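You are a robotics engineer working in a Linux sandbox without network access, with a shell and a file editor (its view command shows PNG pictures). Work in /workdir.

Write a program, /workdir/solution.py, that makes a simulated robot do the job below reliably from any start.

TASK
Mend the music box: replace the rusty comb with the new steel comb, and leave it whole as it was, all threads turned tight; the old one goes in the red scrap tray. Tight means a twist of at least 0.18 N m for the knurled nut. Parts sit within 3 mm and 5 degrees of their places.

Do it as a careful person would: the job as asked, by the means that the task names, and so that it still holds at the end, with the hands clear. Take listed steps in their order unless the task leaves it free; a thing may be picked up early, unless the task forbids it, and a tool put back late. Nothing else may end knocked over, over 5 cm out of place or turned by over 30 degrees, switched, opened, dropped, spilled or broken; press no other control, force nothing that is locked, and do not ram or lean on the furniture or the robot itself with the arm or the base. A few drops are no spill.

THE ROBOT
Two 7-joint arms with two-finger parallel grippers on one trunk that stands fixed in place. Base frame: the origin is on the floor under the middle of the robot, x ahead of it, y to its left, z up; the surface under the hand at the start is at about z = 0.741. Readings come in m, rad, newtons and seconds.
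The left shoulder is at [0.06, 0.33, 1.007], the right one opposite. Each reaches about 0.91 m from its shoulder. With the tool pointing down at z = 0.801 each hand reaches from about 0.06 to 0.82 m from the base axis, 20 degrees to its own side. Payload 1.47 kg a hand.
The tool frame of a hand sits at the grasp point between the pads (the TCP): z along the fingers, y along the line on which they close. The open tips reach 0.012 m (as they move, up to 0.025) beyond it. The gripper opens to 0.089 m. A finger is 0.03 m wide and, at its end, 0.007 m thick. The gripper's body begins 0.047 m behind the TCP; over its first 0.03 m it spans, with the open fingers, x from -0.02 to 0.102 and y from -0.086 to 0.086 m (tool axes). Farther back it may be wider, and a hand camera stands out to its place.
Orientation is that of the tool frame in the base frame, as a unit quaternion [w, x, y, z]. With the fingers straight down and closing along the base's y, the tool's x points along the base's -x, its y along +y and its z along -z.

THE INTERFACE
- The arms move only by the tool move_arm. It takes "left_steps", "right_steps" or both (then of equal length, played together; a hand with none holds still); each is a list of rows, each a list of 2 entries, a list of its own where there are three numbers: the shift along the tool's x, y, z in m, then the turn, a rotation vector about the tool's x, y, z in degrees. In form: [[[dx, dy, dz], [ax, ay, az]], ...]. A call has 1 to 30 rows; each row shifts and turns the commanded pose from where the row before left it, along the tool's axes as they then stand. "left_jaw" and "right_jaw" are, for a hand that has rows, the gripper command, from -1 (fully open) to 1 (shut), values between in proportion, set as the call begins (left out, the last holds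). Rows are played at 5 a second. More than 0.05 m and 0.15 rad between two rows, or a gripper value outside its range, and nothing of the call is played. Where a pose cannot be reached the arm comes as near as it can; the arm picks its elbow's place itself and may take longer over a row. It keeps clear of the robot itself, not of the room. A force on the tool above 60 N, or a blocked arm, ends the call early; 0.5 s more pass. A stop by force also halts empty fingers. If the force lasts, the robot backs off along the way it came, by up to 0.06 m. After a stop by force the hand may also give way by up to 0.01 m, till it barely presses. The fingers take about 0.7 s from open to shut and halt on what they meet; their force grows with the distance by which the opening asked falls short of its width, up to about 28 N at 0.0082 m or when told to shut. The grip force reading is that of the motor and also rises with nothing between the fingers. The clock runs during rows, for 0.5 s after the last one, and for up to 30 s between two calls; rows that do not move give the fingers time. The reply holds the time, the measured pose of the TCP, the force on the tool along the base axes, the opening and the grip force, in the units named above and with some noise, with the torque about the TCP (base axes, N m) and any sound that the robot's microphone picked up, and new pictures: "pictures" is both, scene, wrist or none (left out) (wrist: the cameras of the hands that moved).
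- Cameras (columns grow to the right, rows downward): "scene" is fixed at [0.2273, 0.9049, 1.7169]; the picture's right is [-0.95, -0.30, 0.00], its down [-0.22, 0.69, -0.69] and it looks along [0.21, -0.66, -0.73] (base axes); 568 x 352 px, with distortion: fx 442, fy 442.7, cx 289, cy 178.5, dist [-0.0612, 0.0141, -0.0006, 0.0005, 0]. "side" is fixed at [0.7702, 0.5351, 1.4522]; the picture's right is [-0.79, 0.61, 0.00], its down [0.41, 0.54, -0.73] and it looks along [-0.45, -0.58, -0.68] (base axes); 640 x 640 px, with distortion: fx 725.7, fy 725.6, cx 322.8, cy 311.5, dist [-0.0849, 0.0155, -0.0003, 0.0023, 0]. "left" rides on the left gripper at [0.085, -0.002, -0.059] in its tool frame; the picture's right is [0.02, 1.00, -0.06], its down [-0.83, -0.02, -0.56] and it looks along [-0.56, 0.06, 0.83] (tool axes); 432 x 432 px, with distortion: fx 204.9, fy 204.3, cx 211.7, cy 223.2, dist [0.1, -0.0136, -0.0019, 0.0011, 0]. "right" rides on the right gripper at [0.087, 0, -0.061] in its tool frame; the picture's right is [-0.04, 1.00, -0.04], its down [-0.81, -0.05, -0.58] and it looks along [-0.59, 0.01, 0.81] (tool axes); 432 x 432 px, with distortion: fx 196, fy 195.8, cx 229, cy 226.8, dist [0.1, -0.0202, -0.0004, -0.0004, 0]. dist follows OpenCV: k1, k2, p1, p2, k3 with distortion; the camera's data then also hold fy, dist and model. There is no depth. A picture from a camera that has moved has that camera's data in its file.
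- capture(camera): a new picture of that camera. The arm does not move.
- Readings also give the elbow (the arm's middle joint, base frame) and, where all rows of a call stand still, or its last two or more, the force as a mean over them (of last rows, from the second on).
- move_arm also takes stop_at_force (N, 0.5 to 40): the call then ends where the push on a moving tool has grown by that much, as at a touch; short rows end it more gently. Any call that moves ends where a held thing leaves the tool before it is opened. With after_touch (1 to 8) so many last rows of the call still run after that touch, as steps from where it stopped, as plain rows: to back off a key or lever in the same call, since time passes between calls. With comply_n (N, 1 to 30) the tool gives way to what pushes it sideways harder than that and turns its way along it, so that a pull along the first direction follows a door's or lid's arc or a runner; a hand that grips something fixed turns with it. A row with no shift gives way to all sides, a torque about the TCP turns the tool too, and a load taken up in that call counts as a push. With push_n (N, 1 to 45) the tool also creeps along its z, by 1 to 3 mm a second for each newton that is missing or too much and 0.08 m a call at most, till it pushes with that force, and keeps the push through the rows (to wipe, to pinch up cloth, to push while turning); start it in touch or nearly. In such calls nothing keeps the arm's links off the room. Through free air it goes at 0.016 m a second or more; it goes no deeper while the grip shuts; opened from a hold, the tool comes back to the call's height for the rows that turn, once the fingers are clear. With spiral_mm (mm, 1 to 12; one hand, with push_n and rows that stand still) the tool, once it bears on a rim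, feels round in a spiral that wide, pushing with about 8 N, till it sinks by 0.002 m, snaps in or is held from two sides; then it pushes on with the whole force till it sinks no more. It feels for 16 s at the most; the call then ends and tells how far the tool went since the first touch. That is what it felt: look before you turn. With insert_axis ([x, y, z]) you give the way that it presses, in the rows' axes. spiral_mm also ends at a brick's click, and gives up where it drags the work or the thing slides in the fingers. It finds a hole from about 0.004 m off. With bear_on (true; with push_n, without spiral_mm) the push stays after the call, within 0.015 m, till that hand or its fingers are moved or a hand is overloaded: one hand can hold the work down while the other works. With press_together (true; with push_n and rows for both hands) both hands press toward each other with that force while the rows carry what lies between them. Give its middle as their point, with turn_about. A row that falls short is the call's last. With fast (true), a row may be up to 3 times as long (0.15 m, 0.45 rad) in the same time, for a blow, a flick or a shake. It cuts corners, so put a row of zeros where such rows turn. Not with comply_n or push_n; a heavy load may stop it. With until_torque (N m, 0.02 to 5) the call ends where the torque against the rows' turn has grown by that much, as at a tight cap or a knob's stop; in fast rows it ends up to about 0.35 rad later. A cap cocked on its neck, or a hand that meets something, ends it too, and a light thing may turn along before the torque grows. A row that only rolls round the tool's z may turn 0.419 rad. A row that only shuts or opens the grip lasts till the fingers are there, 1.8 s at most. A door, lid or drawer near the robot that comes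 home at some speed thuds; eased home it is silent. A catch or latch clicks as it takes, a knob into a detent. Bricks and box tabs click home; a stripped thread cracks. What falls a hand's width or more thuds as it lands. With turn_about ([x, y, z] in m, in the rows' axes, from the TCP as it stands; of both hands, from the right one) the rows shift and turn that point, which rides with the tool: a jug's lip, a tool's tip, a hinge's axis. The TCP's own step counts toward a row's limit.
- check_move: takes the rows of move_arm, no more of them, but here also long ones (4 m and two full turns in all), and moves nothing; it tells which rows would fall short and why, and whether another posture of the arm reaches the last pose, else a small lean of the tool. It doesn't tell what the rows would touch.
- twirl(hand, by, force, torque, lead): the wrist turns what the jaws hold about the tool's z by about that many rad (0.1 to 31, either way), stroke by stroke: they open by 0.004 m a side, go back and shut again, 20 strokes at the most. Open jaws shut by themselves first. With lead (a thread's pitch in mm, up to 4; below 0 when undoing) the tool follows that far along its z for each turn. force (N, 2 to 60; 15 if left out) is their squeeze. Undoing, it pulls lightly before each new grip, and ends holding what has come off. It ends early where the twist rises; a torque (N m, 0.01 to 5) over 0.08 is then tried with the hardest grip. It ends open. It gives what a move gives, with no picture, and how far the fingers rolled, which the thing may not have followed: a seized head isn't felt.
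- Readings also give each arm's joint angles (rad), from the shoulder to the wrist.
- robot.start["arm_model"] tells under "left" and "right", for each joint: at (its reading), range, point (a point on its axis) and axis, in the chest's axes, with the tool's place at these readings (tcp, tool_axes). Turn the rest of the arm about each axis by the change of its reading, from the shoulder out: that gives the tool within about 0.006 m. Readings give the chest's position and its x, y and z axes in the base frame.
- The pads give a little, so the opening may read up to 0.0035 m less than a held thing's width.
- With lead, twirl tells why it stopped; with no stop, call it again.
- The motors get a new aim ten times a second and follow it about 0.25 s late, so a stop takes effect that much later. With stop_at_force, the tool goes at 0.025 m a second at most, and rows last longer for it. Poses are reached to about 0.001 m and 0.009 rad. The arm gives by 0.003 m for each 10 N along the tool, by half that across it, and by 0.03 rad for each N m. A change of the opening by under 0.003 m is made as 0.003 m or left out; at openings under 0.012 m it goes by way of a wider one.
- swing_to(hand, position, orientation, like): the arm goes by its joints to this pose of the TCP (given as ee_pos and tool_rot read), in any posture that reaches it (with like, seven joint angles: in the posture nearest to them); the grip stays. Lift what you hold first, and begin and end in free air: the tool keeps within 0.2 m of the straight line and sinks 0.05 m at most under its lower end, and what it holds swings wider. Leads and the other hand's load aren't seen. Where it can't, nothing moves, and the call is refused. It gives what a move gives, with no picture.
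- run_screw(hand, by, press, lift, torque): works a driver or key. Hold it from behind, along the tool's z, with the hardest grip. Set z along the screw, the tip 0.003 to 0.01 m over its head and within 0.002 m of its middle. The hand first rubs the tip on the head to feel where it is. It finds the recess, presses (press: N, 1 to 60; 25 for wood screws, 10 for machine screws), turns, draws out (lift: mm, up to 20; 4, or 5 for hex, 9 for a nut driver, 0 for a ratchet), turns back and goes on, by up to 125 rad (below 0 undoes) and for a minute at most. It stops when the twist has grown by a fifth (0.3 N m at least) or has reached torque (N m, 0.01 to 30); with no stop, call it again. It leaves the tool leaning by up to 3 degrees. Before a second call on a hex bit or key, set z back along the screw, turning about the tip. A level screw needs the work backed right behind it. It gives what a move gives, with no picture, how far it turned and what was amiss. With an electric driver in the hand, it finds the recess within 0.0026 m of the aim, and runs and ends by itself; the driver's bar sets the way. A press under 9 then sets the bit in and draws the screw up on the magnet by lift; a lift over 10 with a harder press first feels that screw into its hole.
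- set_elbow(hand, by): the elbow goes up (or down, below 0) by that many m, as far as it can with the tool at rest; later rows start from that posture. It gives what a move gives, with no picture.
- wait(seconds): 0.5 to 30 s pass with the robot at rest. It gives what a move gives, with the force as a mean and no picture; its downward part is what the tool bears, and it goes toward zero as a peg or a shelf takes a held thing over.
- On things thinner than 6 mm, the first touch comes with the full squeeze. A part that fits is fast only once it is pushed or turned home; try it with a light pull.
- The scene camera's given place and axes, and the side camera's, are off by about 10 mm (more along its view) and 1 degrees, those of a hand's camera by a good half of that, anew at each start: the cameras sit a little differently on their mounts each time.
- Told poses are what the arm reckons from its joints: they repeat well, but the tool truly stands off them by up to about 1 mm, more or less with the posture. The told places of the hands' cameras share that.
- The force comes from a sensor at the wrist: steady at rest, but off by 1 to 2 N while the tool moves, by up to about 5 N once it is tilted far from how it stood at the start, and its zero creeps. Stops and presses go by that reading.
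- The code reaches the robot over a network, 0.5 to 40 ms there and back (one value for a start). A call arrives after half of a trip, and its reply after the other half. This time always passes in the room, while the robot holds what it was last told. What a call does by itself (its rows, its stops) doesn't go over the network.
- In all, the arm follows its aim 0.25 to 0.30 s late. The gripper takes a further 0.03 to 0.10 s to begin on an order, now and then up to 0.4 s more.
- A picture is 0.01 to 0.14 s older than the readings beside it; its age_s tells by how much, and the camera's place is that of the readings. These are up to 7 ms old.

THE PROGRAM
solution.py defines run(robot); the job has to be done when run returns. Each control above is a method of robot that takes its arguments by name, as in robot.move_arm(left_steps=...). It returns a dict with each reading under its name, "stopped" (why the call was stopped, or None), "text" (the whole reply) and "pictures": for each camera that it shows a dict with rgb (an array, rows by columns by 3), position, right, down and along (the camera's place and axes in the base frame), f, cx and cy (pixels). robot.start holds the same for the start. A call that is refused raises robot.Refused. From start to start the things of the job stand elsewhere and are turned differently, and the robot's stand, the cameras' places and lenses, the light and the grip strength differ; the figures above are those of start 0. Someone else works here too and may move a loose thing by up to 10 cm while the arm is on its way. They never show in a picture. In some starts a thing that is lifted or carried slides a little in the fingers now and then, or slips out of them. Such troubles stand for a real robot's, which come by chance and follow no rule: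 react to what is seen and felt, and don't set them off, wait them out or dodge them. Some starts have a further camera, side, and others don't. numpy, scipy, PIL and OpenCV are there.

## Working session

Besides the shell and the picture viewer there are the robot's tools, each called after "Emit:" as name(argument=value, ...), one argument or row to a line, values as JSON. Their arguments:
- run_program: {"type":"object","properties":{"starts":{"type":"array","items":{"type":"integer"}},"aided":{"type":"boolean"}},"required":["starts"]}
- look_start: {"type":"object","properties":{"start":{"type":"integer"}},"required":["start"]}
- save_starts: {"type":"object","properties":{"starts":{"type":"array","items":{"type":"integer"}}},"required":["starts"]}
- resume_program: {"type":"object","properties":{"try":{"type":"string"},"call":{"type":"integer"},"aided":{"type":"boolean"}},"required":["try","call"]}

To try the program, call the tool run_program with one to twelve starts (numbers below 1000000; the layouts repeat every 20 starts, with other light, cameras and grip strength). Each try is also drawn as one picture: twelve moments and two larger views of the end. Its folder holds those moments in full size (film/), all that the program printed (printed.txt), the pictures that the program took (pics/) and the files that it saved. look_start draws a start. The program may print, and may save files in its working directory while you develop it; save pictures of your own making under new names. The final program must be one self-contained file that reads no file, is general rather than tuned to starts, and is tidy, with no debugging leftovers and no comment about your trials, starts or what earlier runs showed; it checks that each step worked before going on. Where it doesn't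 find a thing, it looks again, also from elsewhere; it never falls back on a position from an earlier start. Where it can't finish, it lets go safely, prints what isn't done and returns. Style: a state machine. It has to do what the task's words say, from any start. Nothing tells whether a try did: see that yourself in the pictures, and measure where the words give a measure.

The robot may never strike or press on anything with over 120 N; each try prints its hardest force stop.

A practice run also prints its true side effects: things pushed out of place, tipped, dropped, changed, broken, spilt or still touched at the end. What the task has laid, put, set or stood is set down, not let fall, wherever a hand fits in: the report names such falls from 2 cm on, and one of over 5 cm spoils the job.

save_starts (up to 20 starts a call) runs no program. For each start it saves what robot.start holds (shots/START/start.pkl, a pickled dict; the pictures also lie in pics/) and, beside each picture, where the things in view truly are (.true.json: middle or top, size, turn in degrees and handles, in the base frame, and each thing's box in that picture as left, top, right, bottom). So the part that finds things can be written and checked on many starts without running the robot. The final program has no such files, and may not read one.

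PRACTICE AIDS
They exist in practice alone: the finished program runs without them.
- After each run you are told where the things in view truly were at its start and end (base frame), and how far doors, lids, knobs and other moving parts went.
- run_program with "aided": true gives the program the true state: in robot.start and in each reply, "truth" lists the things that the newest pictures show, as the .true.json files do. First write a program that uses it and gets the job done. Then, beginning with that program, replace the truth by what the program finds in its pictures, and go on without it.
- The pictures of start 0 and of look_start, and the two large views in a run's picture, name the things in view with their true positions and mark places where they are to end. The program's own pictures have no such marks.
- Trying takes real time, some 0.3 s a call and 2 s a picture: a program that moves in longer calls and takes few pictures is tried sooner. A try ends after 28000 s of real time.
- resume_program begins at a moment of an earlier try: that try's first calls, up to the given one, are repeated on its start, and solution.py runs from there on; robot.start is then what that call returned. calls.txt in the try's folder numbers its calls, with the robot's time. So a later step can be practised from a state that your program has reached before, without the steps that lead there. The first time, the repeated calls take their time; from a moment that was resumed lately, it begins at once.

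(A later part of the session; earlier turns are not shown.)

View /workdir/v/all_side.png

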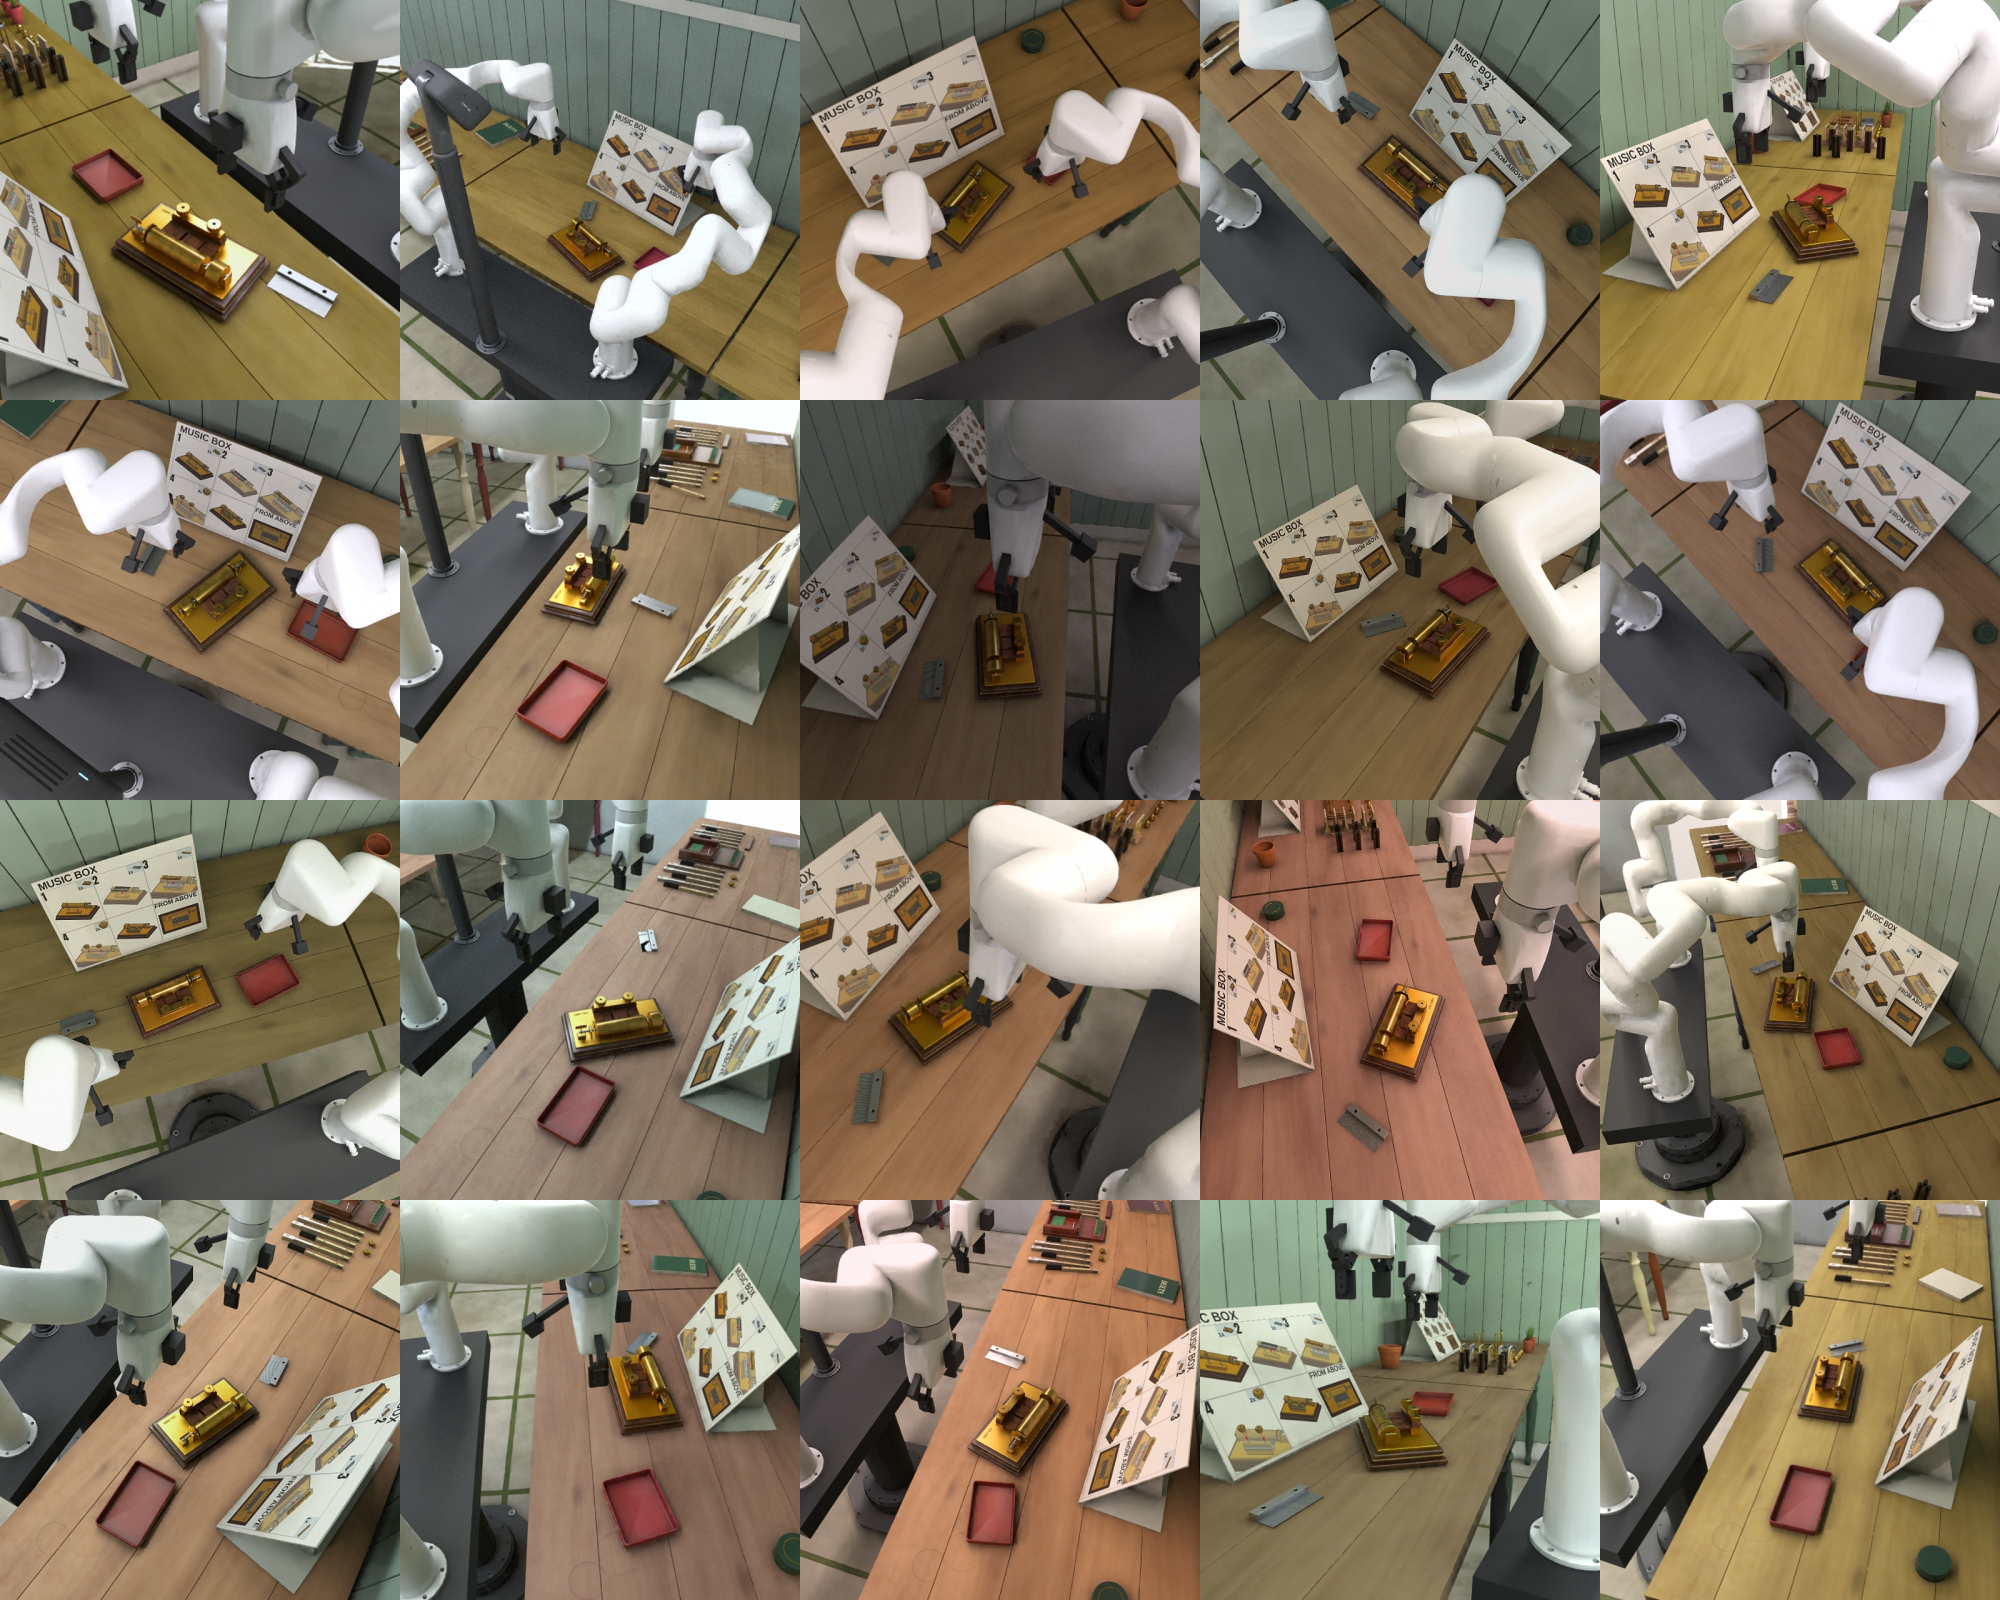

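View /workdir/v/all_left.png

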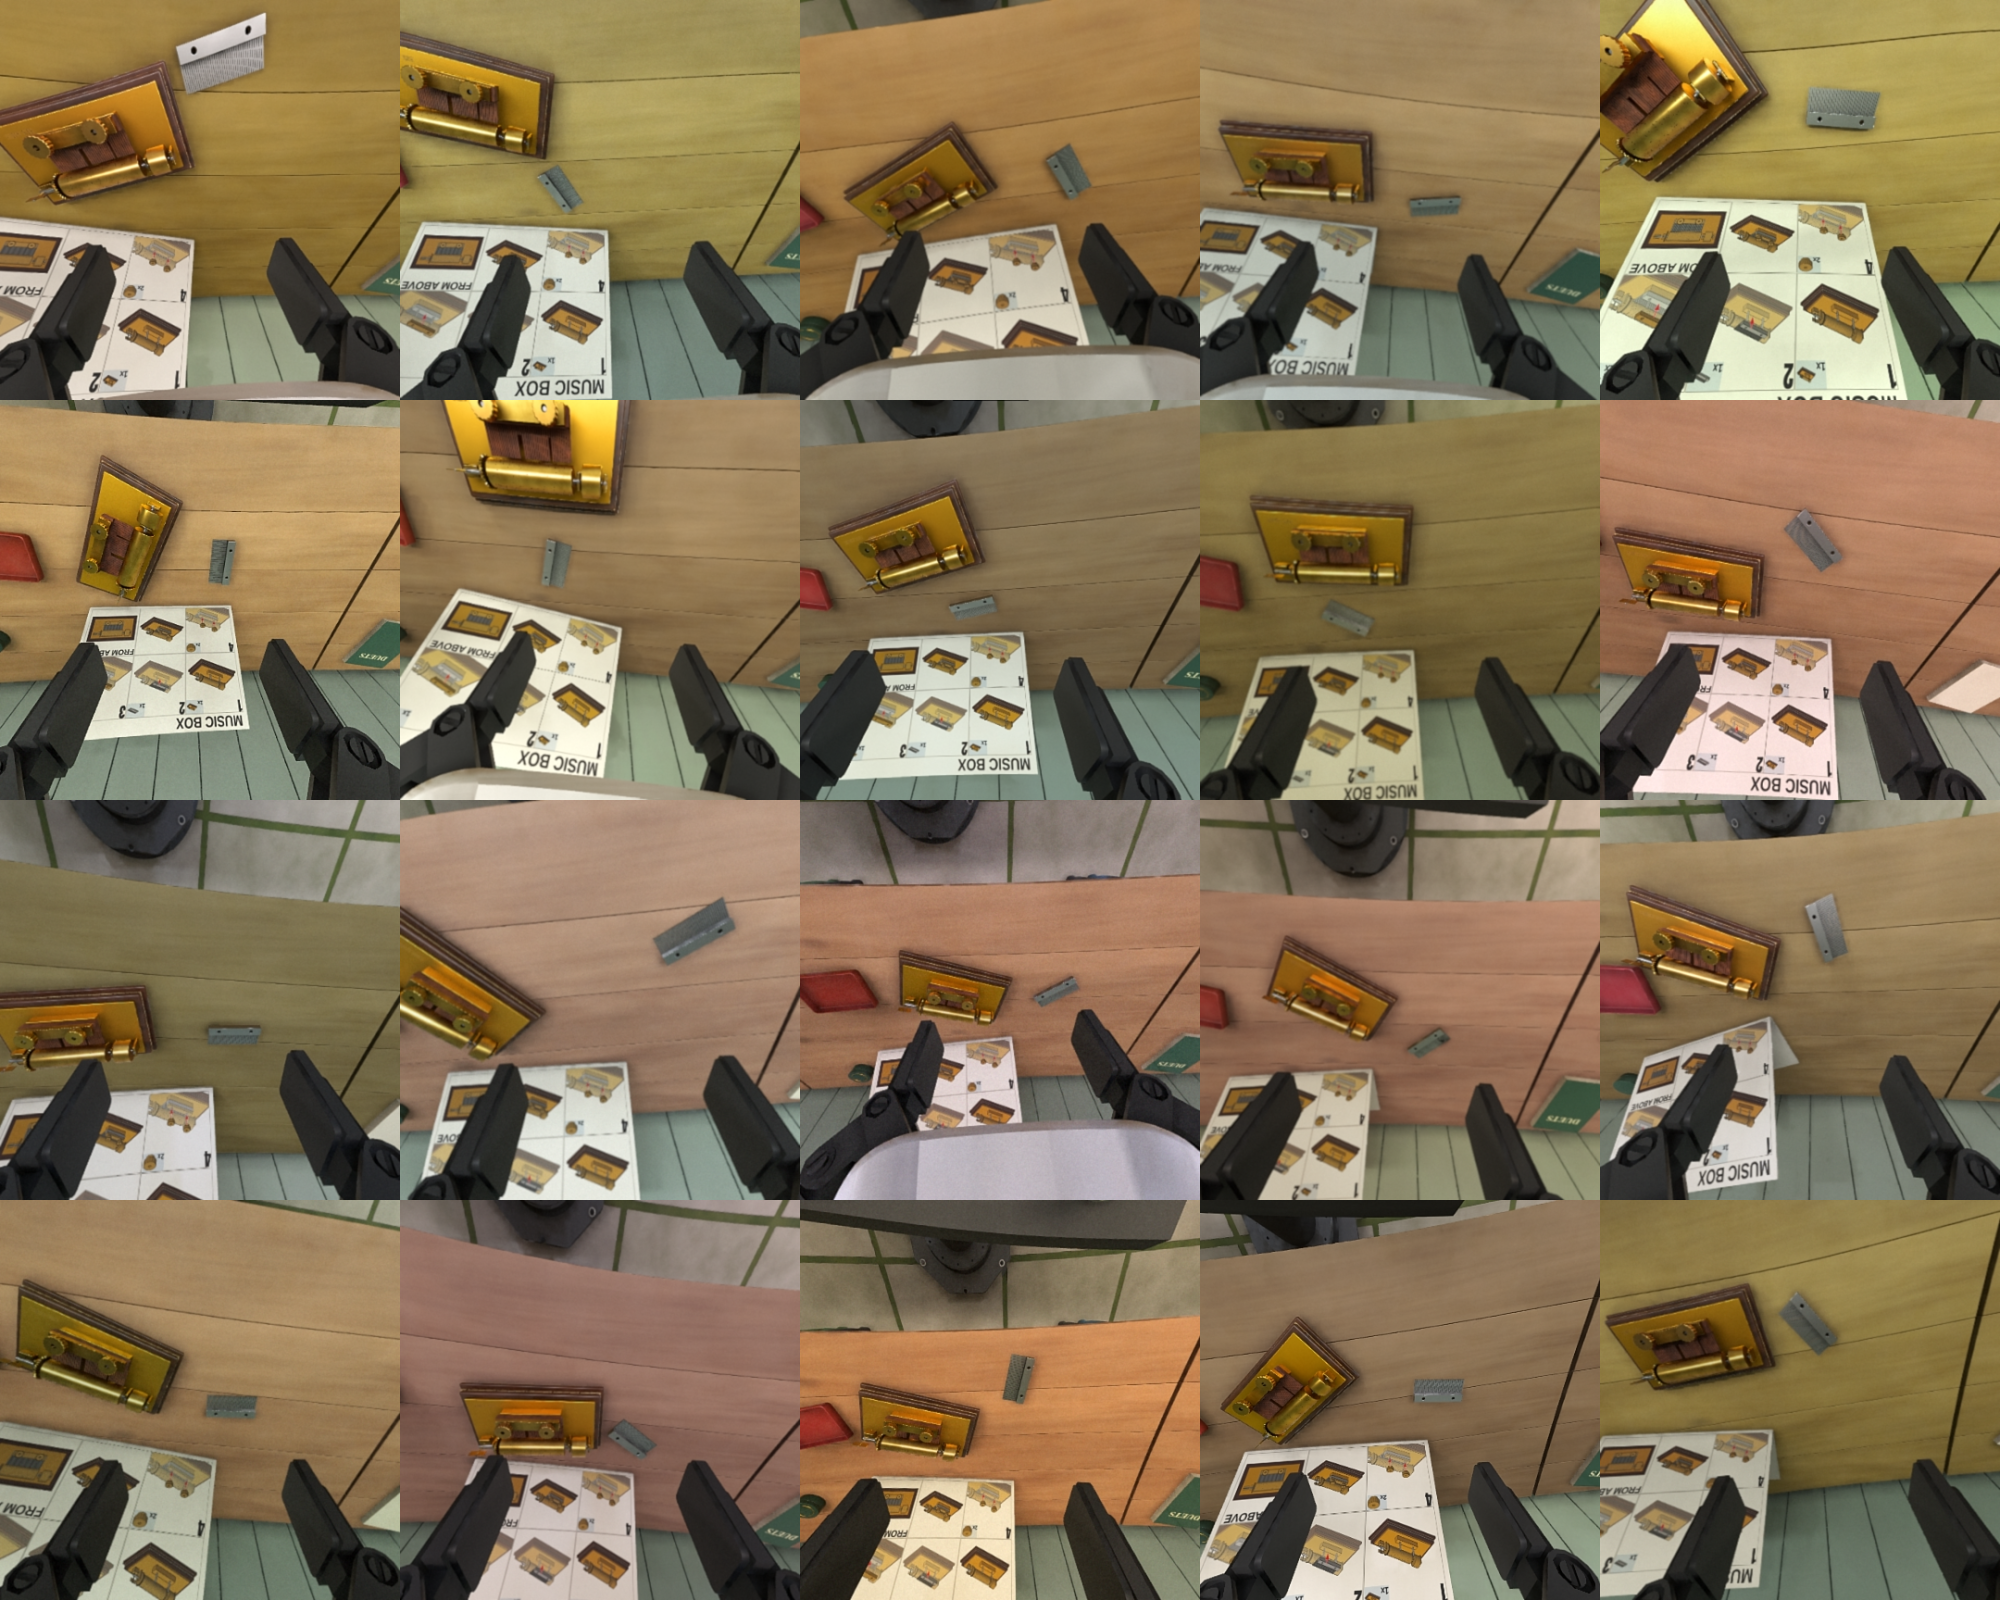

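View /workdir/v/all_scene.png

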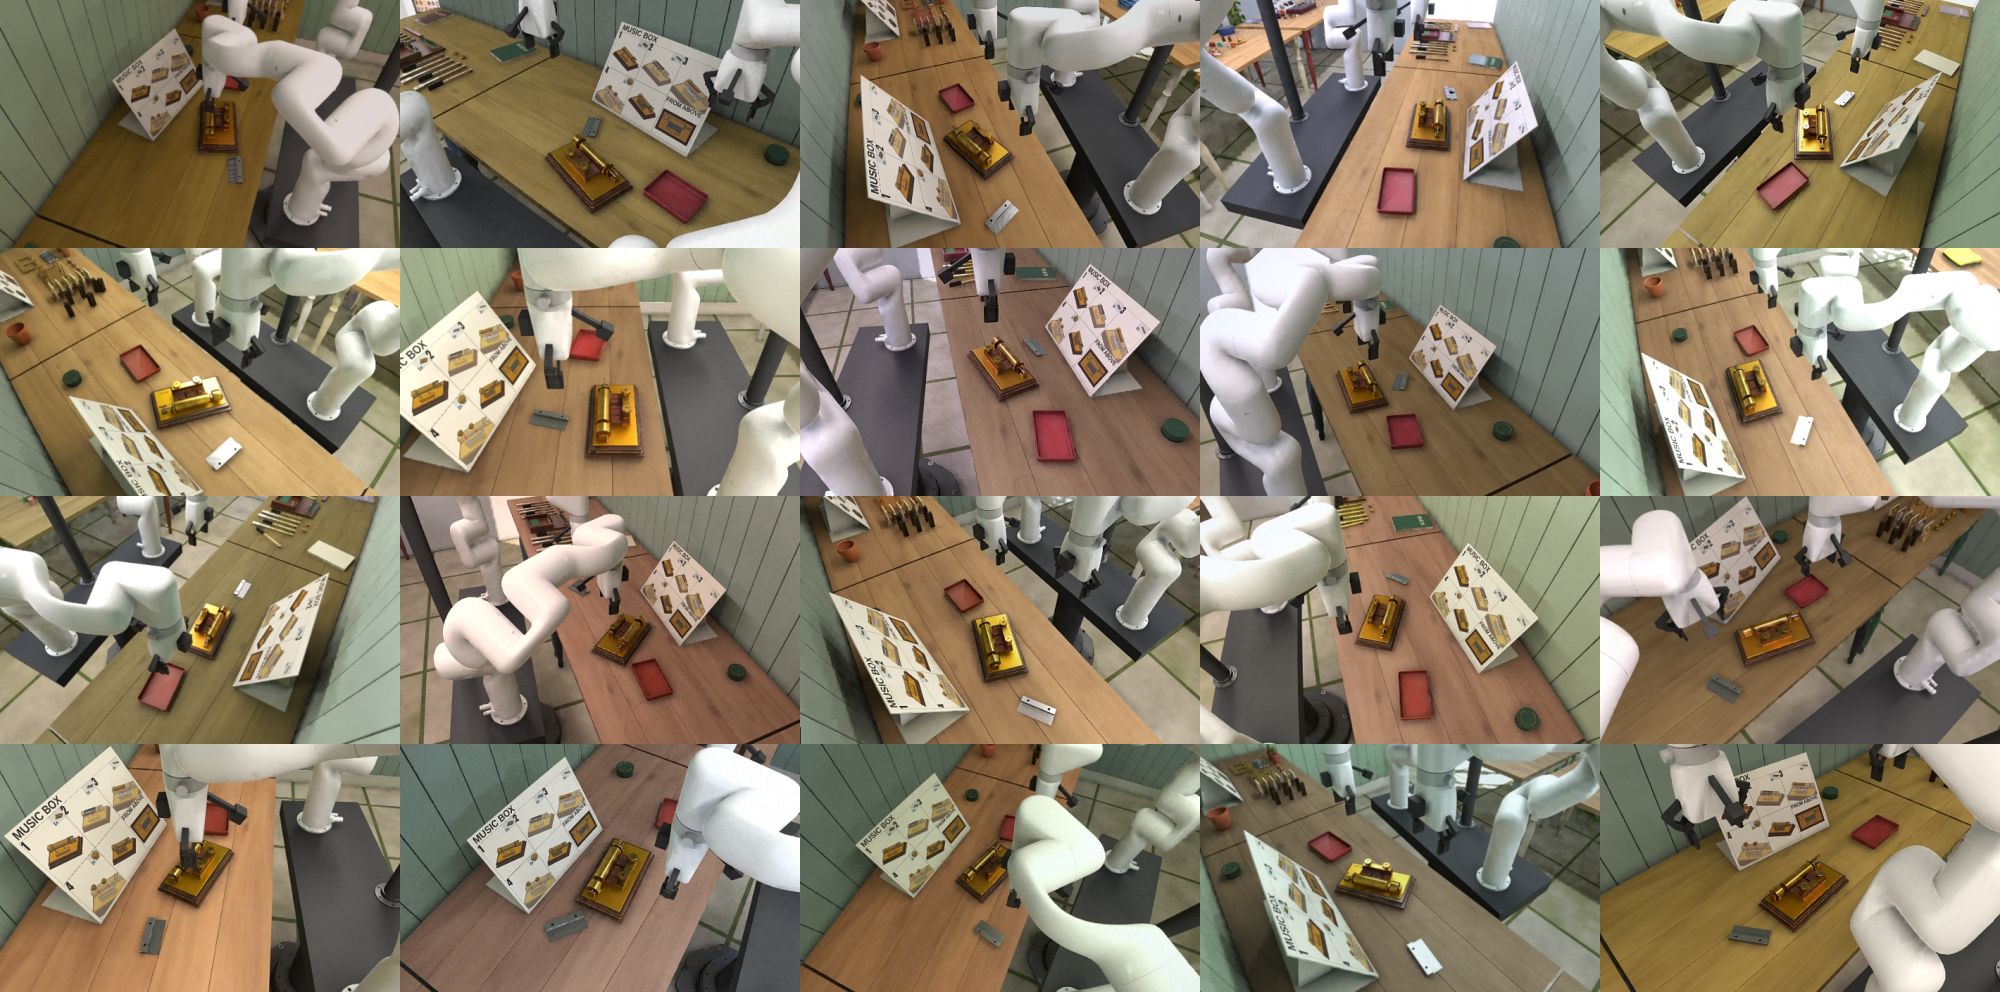

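```bash
cd /workdir; python3 -c "
import pickle,numpy as np
from scipy.spatial.transform import Rotation as R
np.set_printoptions(precision=3,suppress=True,linewidth=200)
for i in range(20):
    s=pickle.load(open(f'shots/{i}/start.pkl','rb'))
    for h in ('left','right'):
        p=s['pictures'][h]; q=s[h+'_tool_rot']; M=R.from_quat([q[1],q[2],q[3],q[0]]).as_matrix()
        print(i,h[0],M.T@(p['position']-s[h+'_ee_pos']),M.T@p['along'],p['f'],p['rgb'].shape[:2],p['dist'][:2],np.array(s[h+'_joint angles']),q)
    print('   ',[(c,s['pictures'][c]['rgb'].shape[:2],s['pictures'][c]['f'],s['pictures'][c]['model']) for c in ('scene','side')])
"
python3 -c "
import cv2,numpy as np
a=cv2.imread('shots/2/pics/000_side.png')[50:330,0:340]
b=cv2.imread('shots/0/pics/000_side.png')[300:540,160:560]
c=cv2.imread('shots/10/pics/000_side.png')[50:290,30:350]
cv2.imwrite('v/a.png',np.vstack([cv2.resize(x,(1200,int(1200*x.shape[0]/x.shape[1])),interpolation=cv2.INTER_CUBIC) for x in (c,b)]))
"
```

```text
0 l [ 0.086 -0.002 -0.06 ] [-0.558  0.06   0.828] 204.9 (432, 432) [ 0.1   -0.014] [ 1.264 -0.435 -0.747  2.159 -0.3    1.325 -2.499] [-0.001, 0.0, 1.0, 0.001]
0 r [ 0.088 -0.002 -0.06 ] [-0.586  0.009  0.81 ] 196.0 (432, 432) [ 0.1  -0.02] [ 1.14  -0.279 -0.609  1.97  -0.161  1.405 -2.566] [0.0, 0.0, 1.0, 0.001]
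    [('scene', (352, 568), 442.0, 'radial'), ('side', (640, 640), 725.7, 'radial')]
1 l [ 0.086 -0.004 -0.059] [-0.536 -0.     0.844] 208.5 (432, 432) [ 0.049 -0.021] [ 1.255 -0.471 -0.709  2.051 -0.302  1.464 -2.505] [0.0, -0.001, 1.0, 0.0]
1 r [ 0.089  0.002 -0.058] [-0.488 -0.056  0.871] 186.9 (432, 432) [ 0.058 -0.018] [ 1.967 -0.853 -1.417  1.766 -0.841  1.557 -2.498] [0.0, 0.0, 1.0, -0.001]
    [('scene', (352, 568), 446.4, 'radial'), ('side', (640, 640), 793.3, 'radial')]
2 l [ 0.086 -0.005 -0.062] [-0.536  0.031  0.844] 214.0 (432, 432) [ 0.1   -0.035] [ 0.82  -0.171 -0.323  2.061 -0.058  1.243 -2.621] [0.0, 0.0, 1.0, 0.0]
2 r [ 0.094 -0.002 -0.057] [-0.446  0.042  0.894] 204.0 (432, 432) [ 0.081 -0.028] [ 1.669 -0.525 -1.086  2.009 -0.466  1.415 -2.421] [0.0, 0.0, 1.0, 0.0]
    [('scene', (352, 568), 366.9, 'radial'), ('side', (640, 640), 793.3, 'radial')]
3 l [ 0.096 -0.002 -0.063] [-0.529  0.034  0.848] 205.1 (432, 432) [ 0.072 -0.007] [ 1.225 -0.565 -0.696  2.117 -0.353  1.484 -2.498] [0.0, -0.001, 1.0, 0.0]
3 r [ 0.087 -0.003 -0.057] [-0.483 -0.066  0.873] 206.7 (432, 432) [ 0.091 -0.025] [ 1.068 -0.51  -0.403  2.073 -0.192  1.545 -2.426] [-0.001, 0.0, 1.0, 0.0]
    [('scene', (352, 568), 345.5, 'radial'), ('side', (640, 640), 566.4, 'radial')]
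4 l [ 0.086 -0.    -0.06 ] [-0.497  0.006  0.868] 190.1 (432, 432) [ 0.1   -0.034] [ 1.614 -0.667 -1.136  2.096 -0.606  1.401 -2.449] [0.0, 0.001, 1.0, 0.0]
4 r [ 0.092 -0.002 -0.056] [-0.559  0.006  0.829] 202.9 (432, 432) [ 0.044 -0.016] [ 1.141 -0.269 -0.613  1.981 -0.157  1.384 -2.566] [0.0, 0.0, 1.0, 0.0]
    [('scene', (352, 568), 331.0, 'radial'), ('side', (640, 640), 785.5, 'radial')]
5 l [ 0.092  0.004 -0.063] [-0.508  0.06   0.859] 192.7 (432, 432) [ 0.072 -0.018] [ 0.897 -0.323 -0.236  1.972 -0.073  1.48  -2.464] [0.001, 0.001, 1.0, -0.001]
5 r [ 0.091 -0.    -0.057] [-0.488  0.044  0.872] 222.5 (432, 432) [ 0.072 -0.027] [ 1.538 -0.771 -0.817  2.046 -0.536  1.667 -2.313] [0.0, 0.001, 1.0, 0.0]
    [('scene', (352, 568), 361.7, 'radial'), ('side', (640, 640), 817.4, 'radial')]
6 l [ 0.088  0.004 -0.057] [-0.563 -0.032  0.826] 181.7 (432, 432) [ 0.076 -0.022] [ 1.281 -0.367 -0.761  2.145 -0.262  1.278 -2.508] [0.0, -0.001, 1.0, 0.0]
6 r [ 0.088 -0.005 -0.063] [-0.449  0.019  0.893] 197.8 (432, 432) [ 0.1   -0.025] [ 1.7   -0.522 -1.114  2.065 -0.475  1.351 -2.386] [0.0, -0.001, 1.0, 0.0]
    [('scene', (352, 568), 439.3, 'radial'), ('side', (640, 640), 658.3, 'radial')]
7 l [ 0.088  0.004 -0.063] [-0.583  0.024  0.812] 218.0 (432, 432) [ 0.1   -0.028] [ 0.726 -0.525 -0.361  2.054 -0.178  1.585 -2.735] [-0.001, 0.0, 1.0, 0.0]
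7 r [ 0.087  0.001 -0.056] [-0.485 -0.053  0.873] 215.9 (432, 432) [ 0.1  -0.02] [ 0.672 -0.208 -0.002  1.868 -0.002  1.482 -2.47 ] [0.0, 0.0, 1.0, 0.0]
    [('scene', (352, 568), 420.7, 'radial'), ('side', (640, 640), 540.9, 'radial')]
8 l [ 0.094  0.005 -0.064] [-0.527  0.004  0.85 ] 214.2 (432, 432) [ 0.093 -0.026] [ 1.124 -0.569 -0.621  2.1   -0.319  1.525 -2.546] [0.0, 0.001, 1.0, 0.0]
8 r [ 0.094  0.002 -0.061] [-0.538 -0.042  0.842] 193.8 (432, 432) [ 0.053 -0.015] [ 0.623 -0.168  0.073  1.967  0.012  1.344 -2.449] [0.0, 0.0, 1.0, 0.0]
    [('scene', (352, 568), 459.9, 'radial'), ('side', (640, 640), 754.8, 'radial')]
9 l [ 0.09   0.007 -0.061] [-0.564  0.016  0.825] 205.1 (432, 432) [ 0.061 -0.011] [ 0.888 -0.255 -0.403  1.998 -0.099  1.379 -2.625] [0.001, 0.0, 1.0, 0.0]
9 r [ 0.093 -0.001 -0.059] [-0.541 -0.051  0.839] 192.4 (432, 432) [ 0.059 -0.007] [ 1.129 -0.522 -0.665  2.234 -0.321  1.346 -2.536] [0.0, -0.001, 1.0, -0.001]
    [('scene', (352, 568), 455.4, 'radial'), ('side', (640, 640), 537.3, 'radial')]
10 l [ 0.091 -0.002 -0.062] [-0.461  0.064  0.885] 224.7 (432, 432) [ 0.094 -0.016] [ 1.246 -0.501 -0.754  2.227 -0.347  1.312 -2.496] [-0.001, 0.003, 1.0, 0.0]
10 r [ 0.086  0.005 -0.057] [-0.524  0.035  0.851] 192.4 (432, 432) [ 0.059 -0.012] [-0.956  0.511  1.312  1.691 -0.51   1.339 -2.695] [0.0, -0.001, 1.0, -0.001]
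    [('scene', (352, 568), 332.6, 'radial'), ('side', (640, 640), 559.0, 'radial')]
11 l [ 0.087 -0.004 -0.058] [-0.538  0.006  0.843] 231.0 (432, 432) [ 0.053 -0.034] [ 0.953 -0.194 -0.447  2.039 -0.087  1.279 -2.602] [0.0, 0.0, 1.0, 0.0]
11 r [ 0.093 -0.006 -0.059] [-0.486  0.065  0.871] 199.2 (432, 432) [ 0.064 -0.031] [ 1.538 -0.661 -0.967  2.039 -0.531  1.527 -2.429] [0.0, 0.0, 1.0, 0.0]
    [('scene', (352, 568), 442.0, 'radial'), ('side', (640, 640), 578.2, 'radial')]
12 l [ 0.091 -0.004 -0.059] [-0.587 -0.001  0.809] 192.1 (432, 432) [ 0.056 -0.012] [ 0.522 -0.482 -0.216  2.236 -0.101  1.377 -2.794] [0.0, 0.0, 1.0, 0.0]
12 r [ 0.087 -0.002 -0.059] [-0.489 -0.032  0.872] 186.5 (432, 432) [ 0.077 -0.022] [ 0.497  0.04   0.113  1.909 -0.005  1.192 -2.529] [0.0, 0.0, 1.0, 0.0]
    [('scene', (352, 568), 372.4, 'radial'), ('side', (640, 640), 647.6, 'radial')]
13 l [ 0.091  0.001 -0.059] [-0.469  0.028  0.883] 213.2 (432, 432) [ 0.084 -0.021] [ 1.112 -0.679 -0.611  2.131 -0.368  1.593 -2.538] [0.0, 0.0, 1.0, 0.0]
13 r [ 0.09  -0.001 -0.058] [-0.585  0.066  0.808] 203.0 (432, 432) [ 0.043 -0.021] [ 0.834 -0.276 -0.169  2.046 -0.047  1.368 -2.461] [0.0, 0.0, 1.0, 0.0]
    [('scene', (352, 568), 359.4, 'radial'), ('side', (640, 640), 588.2, 'radial')]
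14 l [ 0.09   0.002 -0.057] [-0.503 -0.003  0.864] 190.2 (432, 432) [ 0.085 -0.013] [ 1.274 -0.403 -0.731  2.061 -0.269  1.396 -2.508] [-0.001, 0.0, 1.0, 0.0]
14 r [ 0.09  -0.001 -0.056] [-0.558  0.01   0.83 ] 192.5 (432, 432) [ 0.065 -0.026] [ 1.148 -0.377 -0.646  2.105 -0.229  1.349 -2.552] [0.0, 0.0, 1.0, 0.0]
    [('scene', (352, 568), 375.9, 'radial'), ('side', (640, 640), 785.5, 'radial')]
15 l [ 0.086 -0.001 -0.06 ] [-0.467  0.039  0.884] 204.6 (432, 432) [ 0.083 -0.031] [ 0.515 -0.096  0.003  1.997  0.     1.241 -2.623] [0.0, 0.0, 1.0, 0.0]
15 r [ 0.091 -0.003 -0.061] [-0.571 -0.025  0.821] 220.5 (432, 432) [ 0.098 -0.027] [ 1.141 -0.457 -0.653  2.154 -0.278  1.37  -2.545] [0.0, 0.0, 1.0, 0.0]
    [('scene', (352, 568), 425.2, 'radial'), ('side', (640, 640), 621.5, 'radial')]
16 l [ 0.09  -0.001 -0.062] [-0.516  0.025  0.856] 210.4 (432, 432) [0.1   0.002] [ 0.546 -0.321 -0.154  2.122 -0.049  1.337 -2.733] [0.0, 0.002, 1.0, 0.0]
16 r [ 0.094  0.002 -0.062] [-0.501  0.014  0.866] 213.4 (432, 432) [ 0.051 -0.017] [ 1.272 -0.26  -0.716  1.972 -0.176  1.368 -2.532] [0.002, 0.001, 1.0, 0.0]
    [('scene', (352, 568), 433.3, 'radial'), ('side', (640, 640), 606.6, 'radial')]
17 l [ 0.094  0.007 -0.061] [-0.463  0.029  0.886] 195.9 (432, 432) [ 0.1   -0.016] [ 0.895 -0.517 -0.29   2.1   -0.14   1.541 -2.496] [-0.001, 0.0, 1.0, 0.0]
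17 r [ 0.084 -0.003 -0.057] [-0.484 -0.056  0.874] 210.9 (432, 432) [ 0.08  -0.024] [ 1.154 -0.356 -0.656  2.138 -0.223  1.297 -2.552] [0.0, 0.0, 1.0, 0.0]
    [('scene', (352, 568), 333.3, 'radial'), ('side', (640, 640), 601.9, 'radial')]
18 l [ 0.09   0.003 -0.06 ] [-0.469  0.037  0.882] 199.1 (432, 432) [ 0.052 -0.005] [ 1.026 -0.759 -0.707  2.19  -0.463  1.576 -2.672] [-0.001, 0.001, 1.0, 0.0]
18 r [ 0.093 -0.003 -0.063] [-0.457  0.063  0.887] 199.3 (432, 432) [ 0.048 -0.012] [ 0.442  0.105  0.225  1.787 -0.024  1.251 -2.468] [0.0, 0.001, 1.0, 0.0]
    [('scene', (352, 568), 379.9, 'radial'), ('side', (640, 640), 697.6, 'radial')]
19 l [ 0.09   0.005 -0.058] [-0.506 -0.061  0.86 ] 221.8 (432, 432) [ 0.1   -0.021] [-1.194 -0.384  0.831  1.95   0.281  1.461  2.709] [0.001, 0.001, 1.0, 0.001]
19 r [ 0.093 -0.005 -0.06 ] [-0.568 -0.041  0.822] 194.5 (432, 432) [ 0.059 -0.02 ] [ 0.632 -0.173  0.063  1.908  0.01   1.407 -2.452] [0.0, -0.001, 1.0, 0.0]
    [('scene', (352, 568), 428.3, 'radial'), ('side', (640, 640), 777.7, 'radial')]
```

View /workdir/v/a.png

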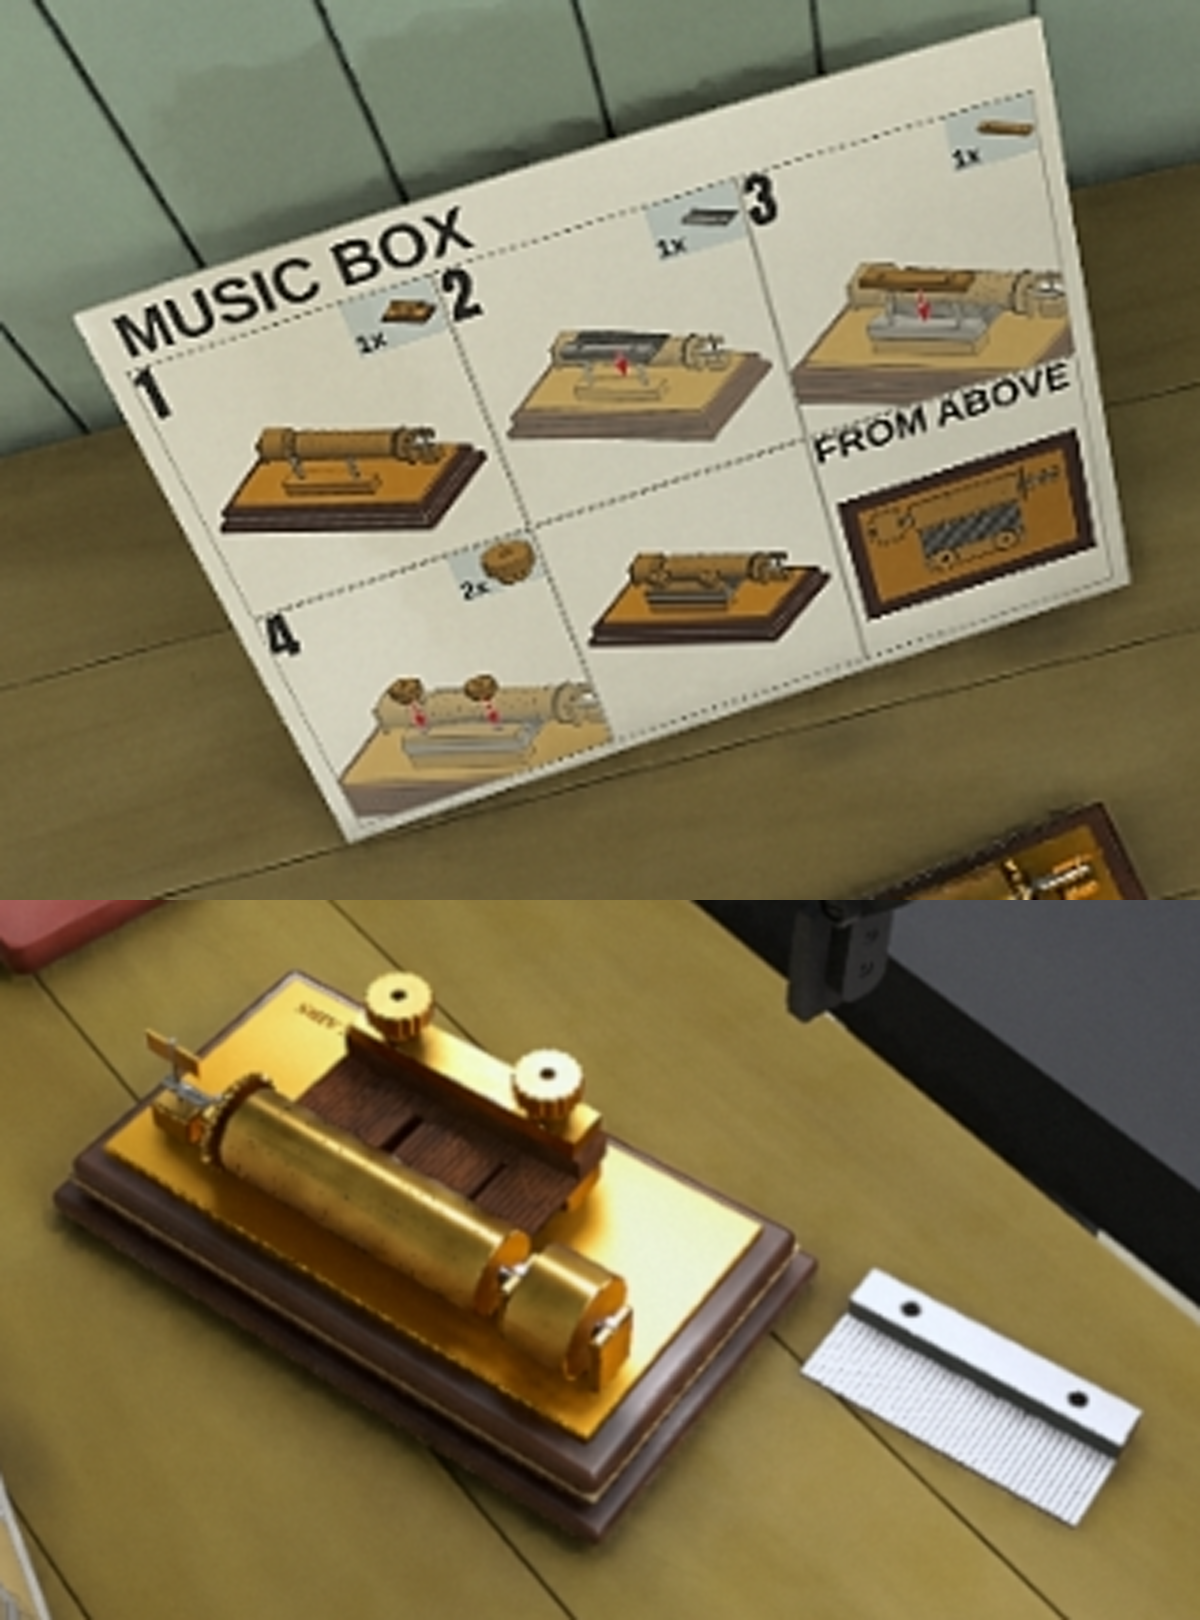

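```bash
cd /workdir; cat > dev0.py <<'EOF'
import numpy as np, pickle, os, time
from scipy.spatial.transform import Rotation as Rot
np.set_printoptions(precision=4,suppress=True,linewidth=200)
def down(yaw):
    c,s=np.cos(yaw),np.sin(yaw)
    return np.array([[c,-s,0],[s,c,0],[0,0,1]])@np.diag([-1.,1,-1])
class Arm:
    def __init__(s,robot,name): s.r=robot; s.n=name; s.last=robot.start
    def get(s,k): return s.last[s.n+'_'+k]
    @property
    def p(s): return np.array(s.get('ee_pos'))
    @property
    def R(s):
        q=s.get('tool_rot'); return Rot.from_quat([q[1],q[2],q[3],q[0]]).as_matrix()
    def rows(s,p,R,step=0.03,turn=0.14):
        p0,R0=s.p,s.R
        rv=Rot.from_matrix(R0.T@R).as_rotvec()
        n=int(max(1,np.ceil(np.linalg.norm(p-p0)/step),np.ceil(np.linalg.norm(rv)/turn)))
        out=[];Rk=R0
        for k in range(n):
            out.append([list(map(float,Rk.T@(p-p0)/n)),list(map(float,np.degrees(rv/n)))])
            Rk=Rk@Rot.from_rotvec(rv/n).as_matrix()
        return out
    def play(s,rows,jaw=None,**kw):
        if jaw is not None: kw[s.n+'_jaw']=float(jaw)
        s.last=s.r.move_arm(**{s.n+'_steps':rows},**kw); return s.last
    def go(s,p,R=None,step=0.03,**kw):
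        rows=s.rows(np.array(p,float),s.R if R is None else R,step)
        while len(rows)>30:
            s.play(rows[:30]); rows=rows[30:]
        return s.play(rows,**kw)
    def still(s,n=1,**kw): return s.play([[[0,0,0],[0,0,0]]]*n,**kw)
    def show(s,tag=''):
        print(tag,'t',s.last['t'],'p',s.p,'rv',np.degrees(Rot.from_matrix(s.R@down(0).T).as_rotvec()).round(2),'F',s.get('contact_force'),'T',s.get('ft_torque'),'w',s.get('grip_width'),s.get('grasp_force'),'stop',s.last['stopped'])
def things(r,name): return [t for t in r['truth'] if t['name']==name]
def jaw_for(w): return float(np.clip(1-2*w/0.089,-1,1))
EOF
cat > solution.py <<'EOF'
import sys,os
sys.path.insert(0,'/workdir')
from dev0 import *
def run(robot):
    print(os.getcwd(), [m for m in dir(robot) if not m.startswith('_')])
    print(robot.start['truth'])
    L=Arm(robot,'left'); Rr=Arm(robot,'right')
    st=robot.start
    nuts=things(st,'knurled nut'); box=things(st,'cylinder music box')[0]
    a,b=[np.array(n['centre']) for n in nuts]
    mid=(a+b)/2; yaw=np.radians(box['yaw']+90)
    Rr.go([0.35,-0.35,1.05]); Rr.show()
    L.go(mid+[0,0,0.14],down(yaw),pictures='wrist'); L.show(); print(L.last['text']); print(L.last.keys())
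    L.go(mid+[0,0,0.06],down(yaw),pictures='wrist'); L.show()
    L.go(mid+[0,0,0.06],down(yaw-np.pi/2),pictures='wrist',jaw=jaw_for(0.04)); L.show(); print(L.get('joint angles'))
    L.go(mid+[0,0,0.06],down(yaw),jaw=jaw_for(0.018),pictures='wrist'); L.show()
    L.go(mid+[0,0,0.06],down(yaw+np.pi/2),pictures='wrist'); L.show(); print(L.get('joint angles'))
    L.go([0.45,0.3,0.9],down(0)); L.show()
    for j in (1,0.8,0.6,0.5,0.4,0.2,0,-0.5,-1):
        L.go([0.45,0.3,0.775],down(0),jaw=j); L.show('jaw %.1f'%j)
        L.go([0.45,0.3,0.74],step=0.002,stop_at_force=3); L.show('  touch')
        L.still(3); L.show('  still')
    print(L.last['text'])
    L.go([0.45,0.3,0.9],down(0)); L.show()
EOF
```

```text
(no output)
```

Emit:
run_program(
  starts=[0],
  aided=true,
)

```text
start 0: the program ran to its end; ended at 61 s after 35 calls; force stops 0; side effects: none; picture: runs/002_start0/film.png
truly, at the start (base frame, m): cylinder music box middle [0.435, 0.052, 0.787], turned -74.0 degrees; steel comb middle [0.318, 0.243, 0.747], turned -75.0 degrees; brass clamp bar middle [0.405, 0.044, 0.815], turned -74.0 degrees; knurled nut middle [0.395, 0.078, 0.829], turned 66.0 degrees; knurled nut middle [0.415, 0.009, 0.83], turned -101.0 degrees; rusty comb middle [0.421, 0.048, 0.803], turned -74.0 degrees; red scrap tray top [0.442, -0.266, 0.745], turned -87.0 degrees; red scrap tray middle [0.442, -0.266, 0.751], turned -87.0 degrees; leaflet middle [0.713, -0.015, 0.87], turned -103.0 degrees
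truly, at the end (base frame, m): cylinder music box middle [0.435, 0.052, 0.787], turned -74.0 degrees; steel comb middle [0.318, 0.243, 0.747], turned -75.0 degrees; brass clamp bar middle [0.405, 0.044, 0.815], turned -74.0 degrees; knurled nut middle [0.395, 0.078, 0.829], turned 66.0 degrees; knurled nut middle [0.415, 0.009, 0.83], turned -101.0 degrees; rusty comb middle [0.421, 0.048, 0.803], turned -74.0 degrees; red scrap tray top [0.442, -0.266, 0.745], turned -87.0 degrees; red scrap tray middle [0.442, -0.266, 0.751], turned -87.0 degrees; leaflet middle [0.713, -0.015, 0.87], turned -103.0 degrees
.03, 0.03, 0.0] w 0.0448 0.0 stop None
  touch t 48.6 p [0.4505 0.2997 0.7642] rv [0.11 0.   0.11] F [0.0, 0.1, 0.0] T [-0.01, -0.01, 0.01] w 0.0448 0.1 stop stopped in row 7 (left hand): the force on the tool changed by as much as was asked; the commanded pose now lies on the row's line, as far along as the tool got
  still t 49.8 p [0.4505 0.2998 0.7643] rv [0.23 0.   0.11] F [-0.1, 0.0, 0.0] T [0.0, -0.02, 0.0] w 0.0448 0.1 stop None
jaw -0.5 t 51.1 p [0.4495 0.3004 0.7751] rv [-0.34 -0.23  0.11] F [0.2, 0.1, -0.5] T [0.0, 0.03, -0.01] w 0.0668 0.1 stop None
  touch t 53.5 p [0.4495 0.3001 0.7605] rv [-0.34 -0.23  0.11] F [0.4, -0.4, 0.3] T [0.03, 0.04, 0.0] w 0.0668 0.1 stop stopped in row 9 (left hand): the force on the tool changed by as much as was asked; the commanded pose now lies on the row's line, as far along as the tool got
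  still t 54.7 p [0.4494 0.3001 0.7605] rv [-0.34 -0.23  0.11] F [0.6, -0.3, 0.3] T [0.04, 0.04, -0.01] w 0.0668 0.1 stop None
jaw -1.0 t 55.5 p [0.45   0.3007 0.7754] rv [ 0.23  0.   -0.34] F [0.2, -0.1, -0.4] T [0.01, 0.02, -0.01] w 0.0888 0.0 stop None
  touch t 58.6 p [0.4506 0.3001 0.7529] rv [ 0.11  0.   -0.34] F [0.3, 0.4, 0.3] T [-0.06, 0.03, 0.01] w 0.0888 0.5 stop stopped in row 13 (left hand): the force on the tool changed by as much as was asked; the commanded pose now lies on the row's line, as far along as the tool got
  still t 59.8 p [0.4506 0.3001 0.7529] rv [ 0.11  0.   -0.34] F [0.5, 0.3, 0.1] T [-0.05, 0.03, 0.01] w 0.0888 0.1 stop None
t: 59.8
left_ee_pos: [0.4506, 0.3001, 0.7529]
left_tool_rot: [0.0, 0.003, 1.0, 0.001]
left_contact_force: [0.5, 0.3, 0.1]
left_mean force: [0.4, 0.38, 0.24]
left_ft_torque: [-0.05, 0.03, 0.01]
left_grip_width: 0.0888
left_grasp_force: 0.1
left_joint angles: [-1.321, 0.895, 1.339, 2.429, -1.227, 0.942, -2.236]
left_elbow: [0.1677, 0.546, 1.181]
right_ee_pos: [0.3492, -0.3497, 1.0503]
right_tool_rot: [0.0, 0.001, 1.0, 0.0]
right_contact_force: [-0.2, 0.0, 0.0]
right_mean force: [-0.21, -0.02, 0.02]
right_ft_torque: [0.0, -0.03, 0.0]
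right_grip_width: 0.0888
right_grasp_force: 0.0
right_joint angles: [0.86, -0.864, -0.609, 2.346, -0.45, 1.562, -2.702]
right_elbow: [-0.044, -0.4971, 1.23]
left joints allow a turn about the tool's z of: [0.873, -5.934]
chest position: [-0.0001, -0.0001, 1.007]
chest axes: [[1.0, 0.0, 0.0], [0.0, 1.0, 0.0], [0.0, 0.0, 1.0]]
 t 61.4 p [0.4498 0.3001 0.9002] rv [-0.11  0.23  0.  ] F [0.1, 0.2, -0.4] T [-0.02, -0.01, -0.01] w 0.0888 0.1 stop None
```

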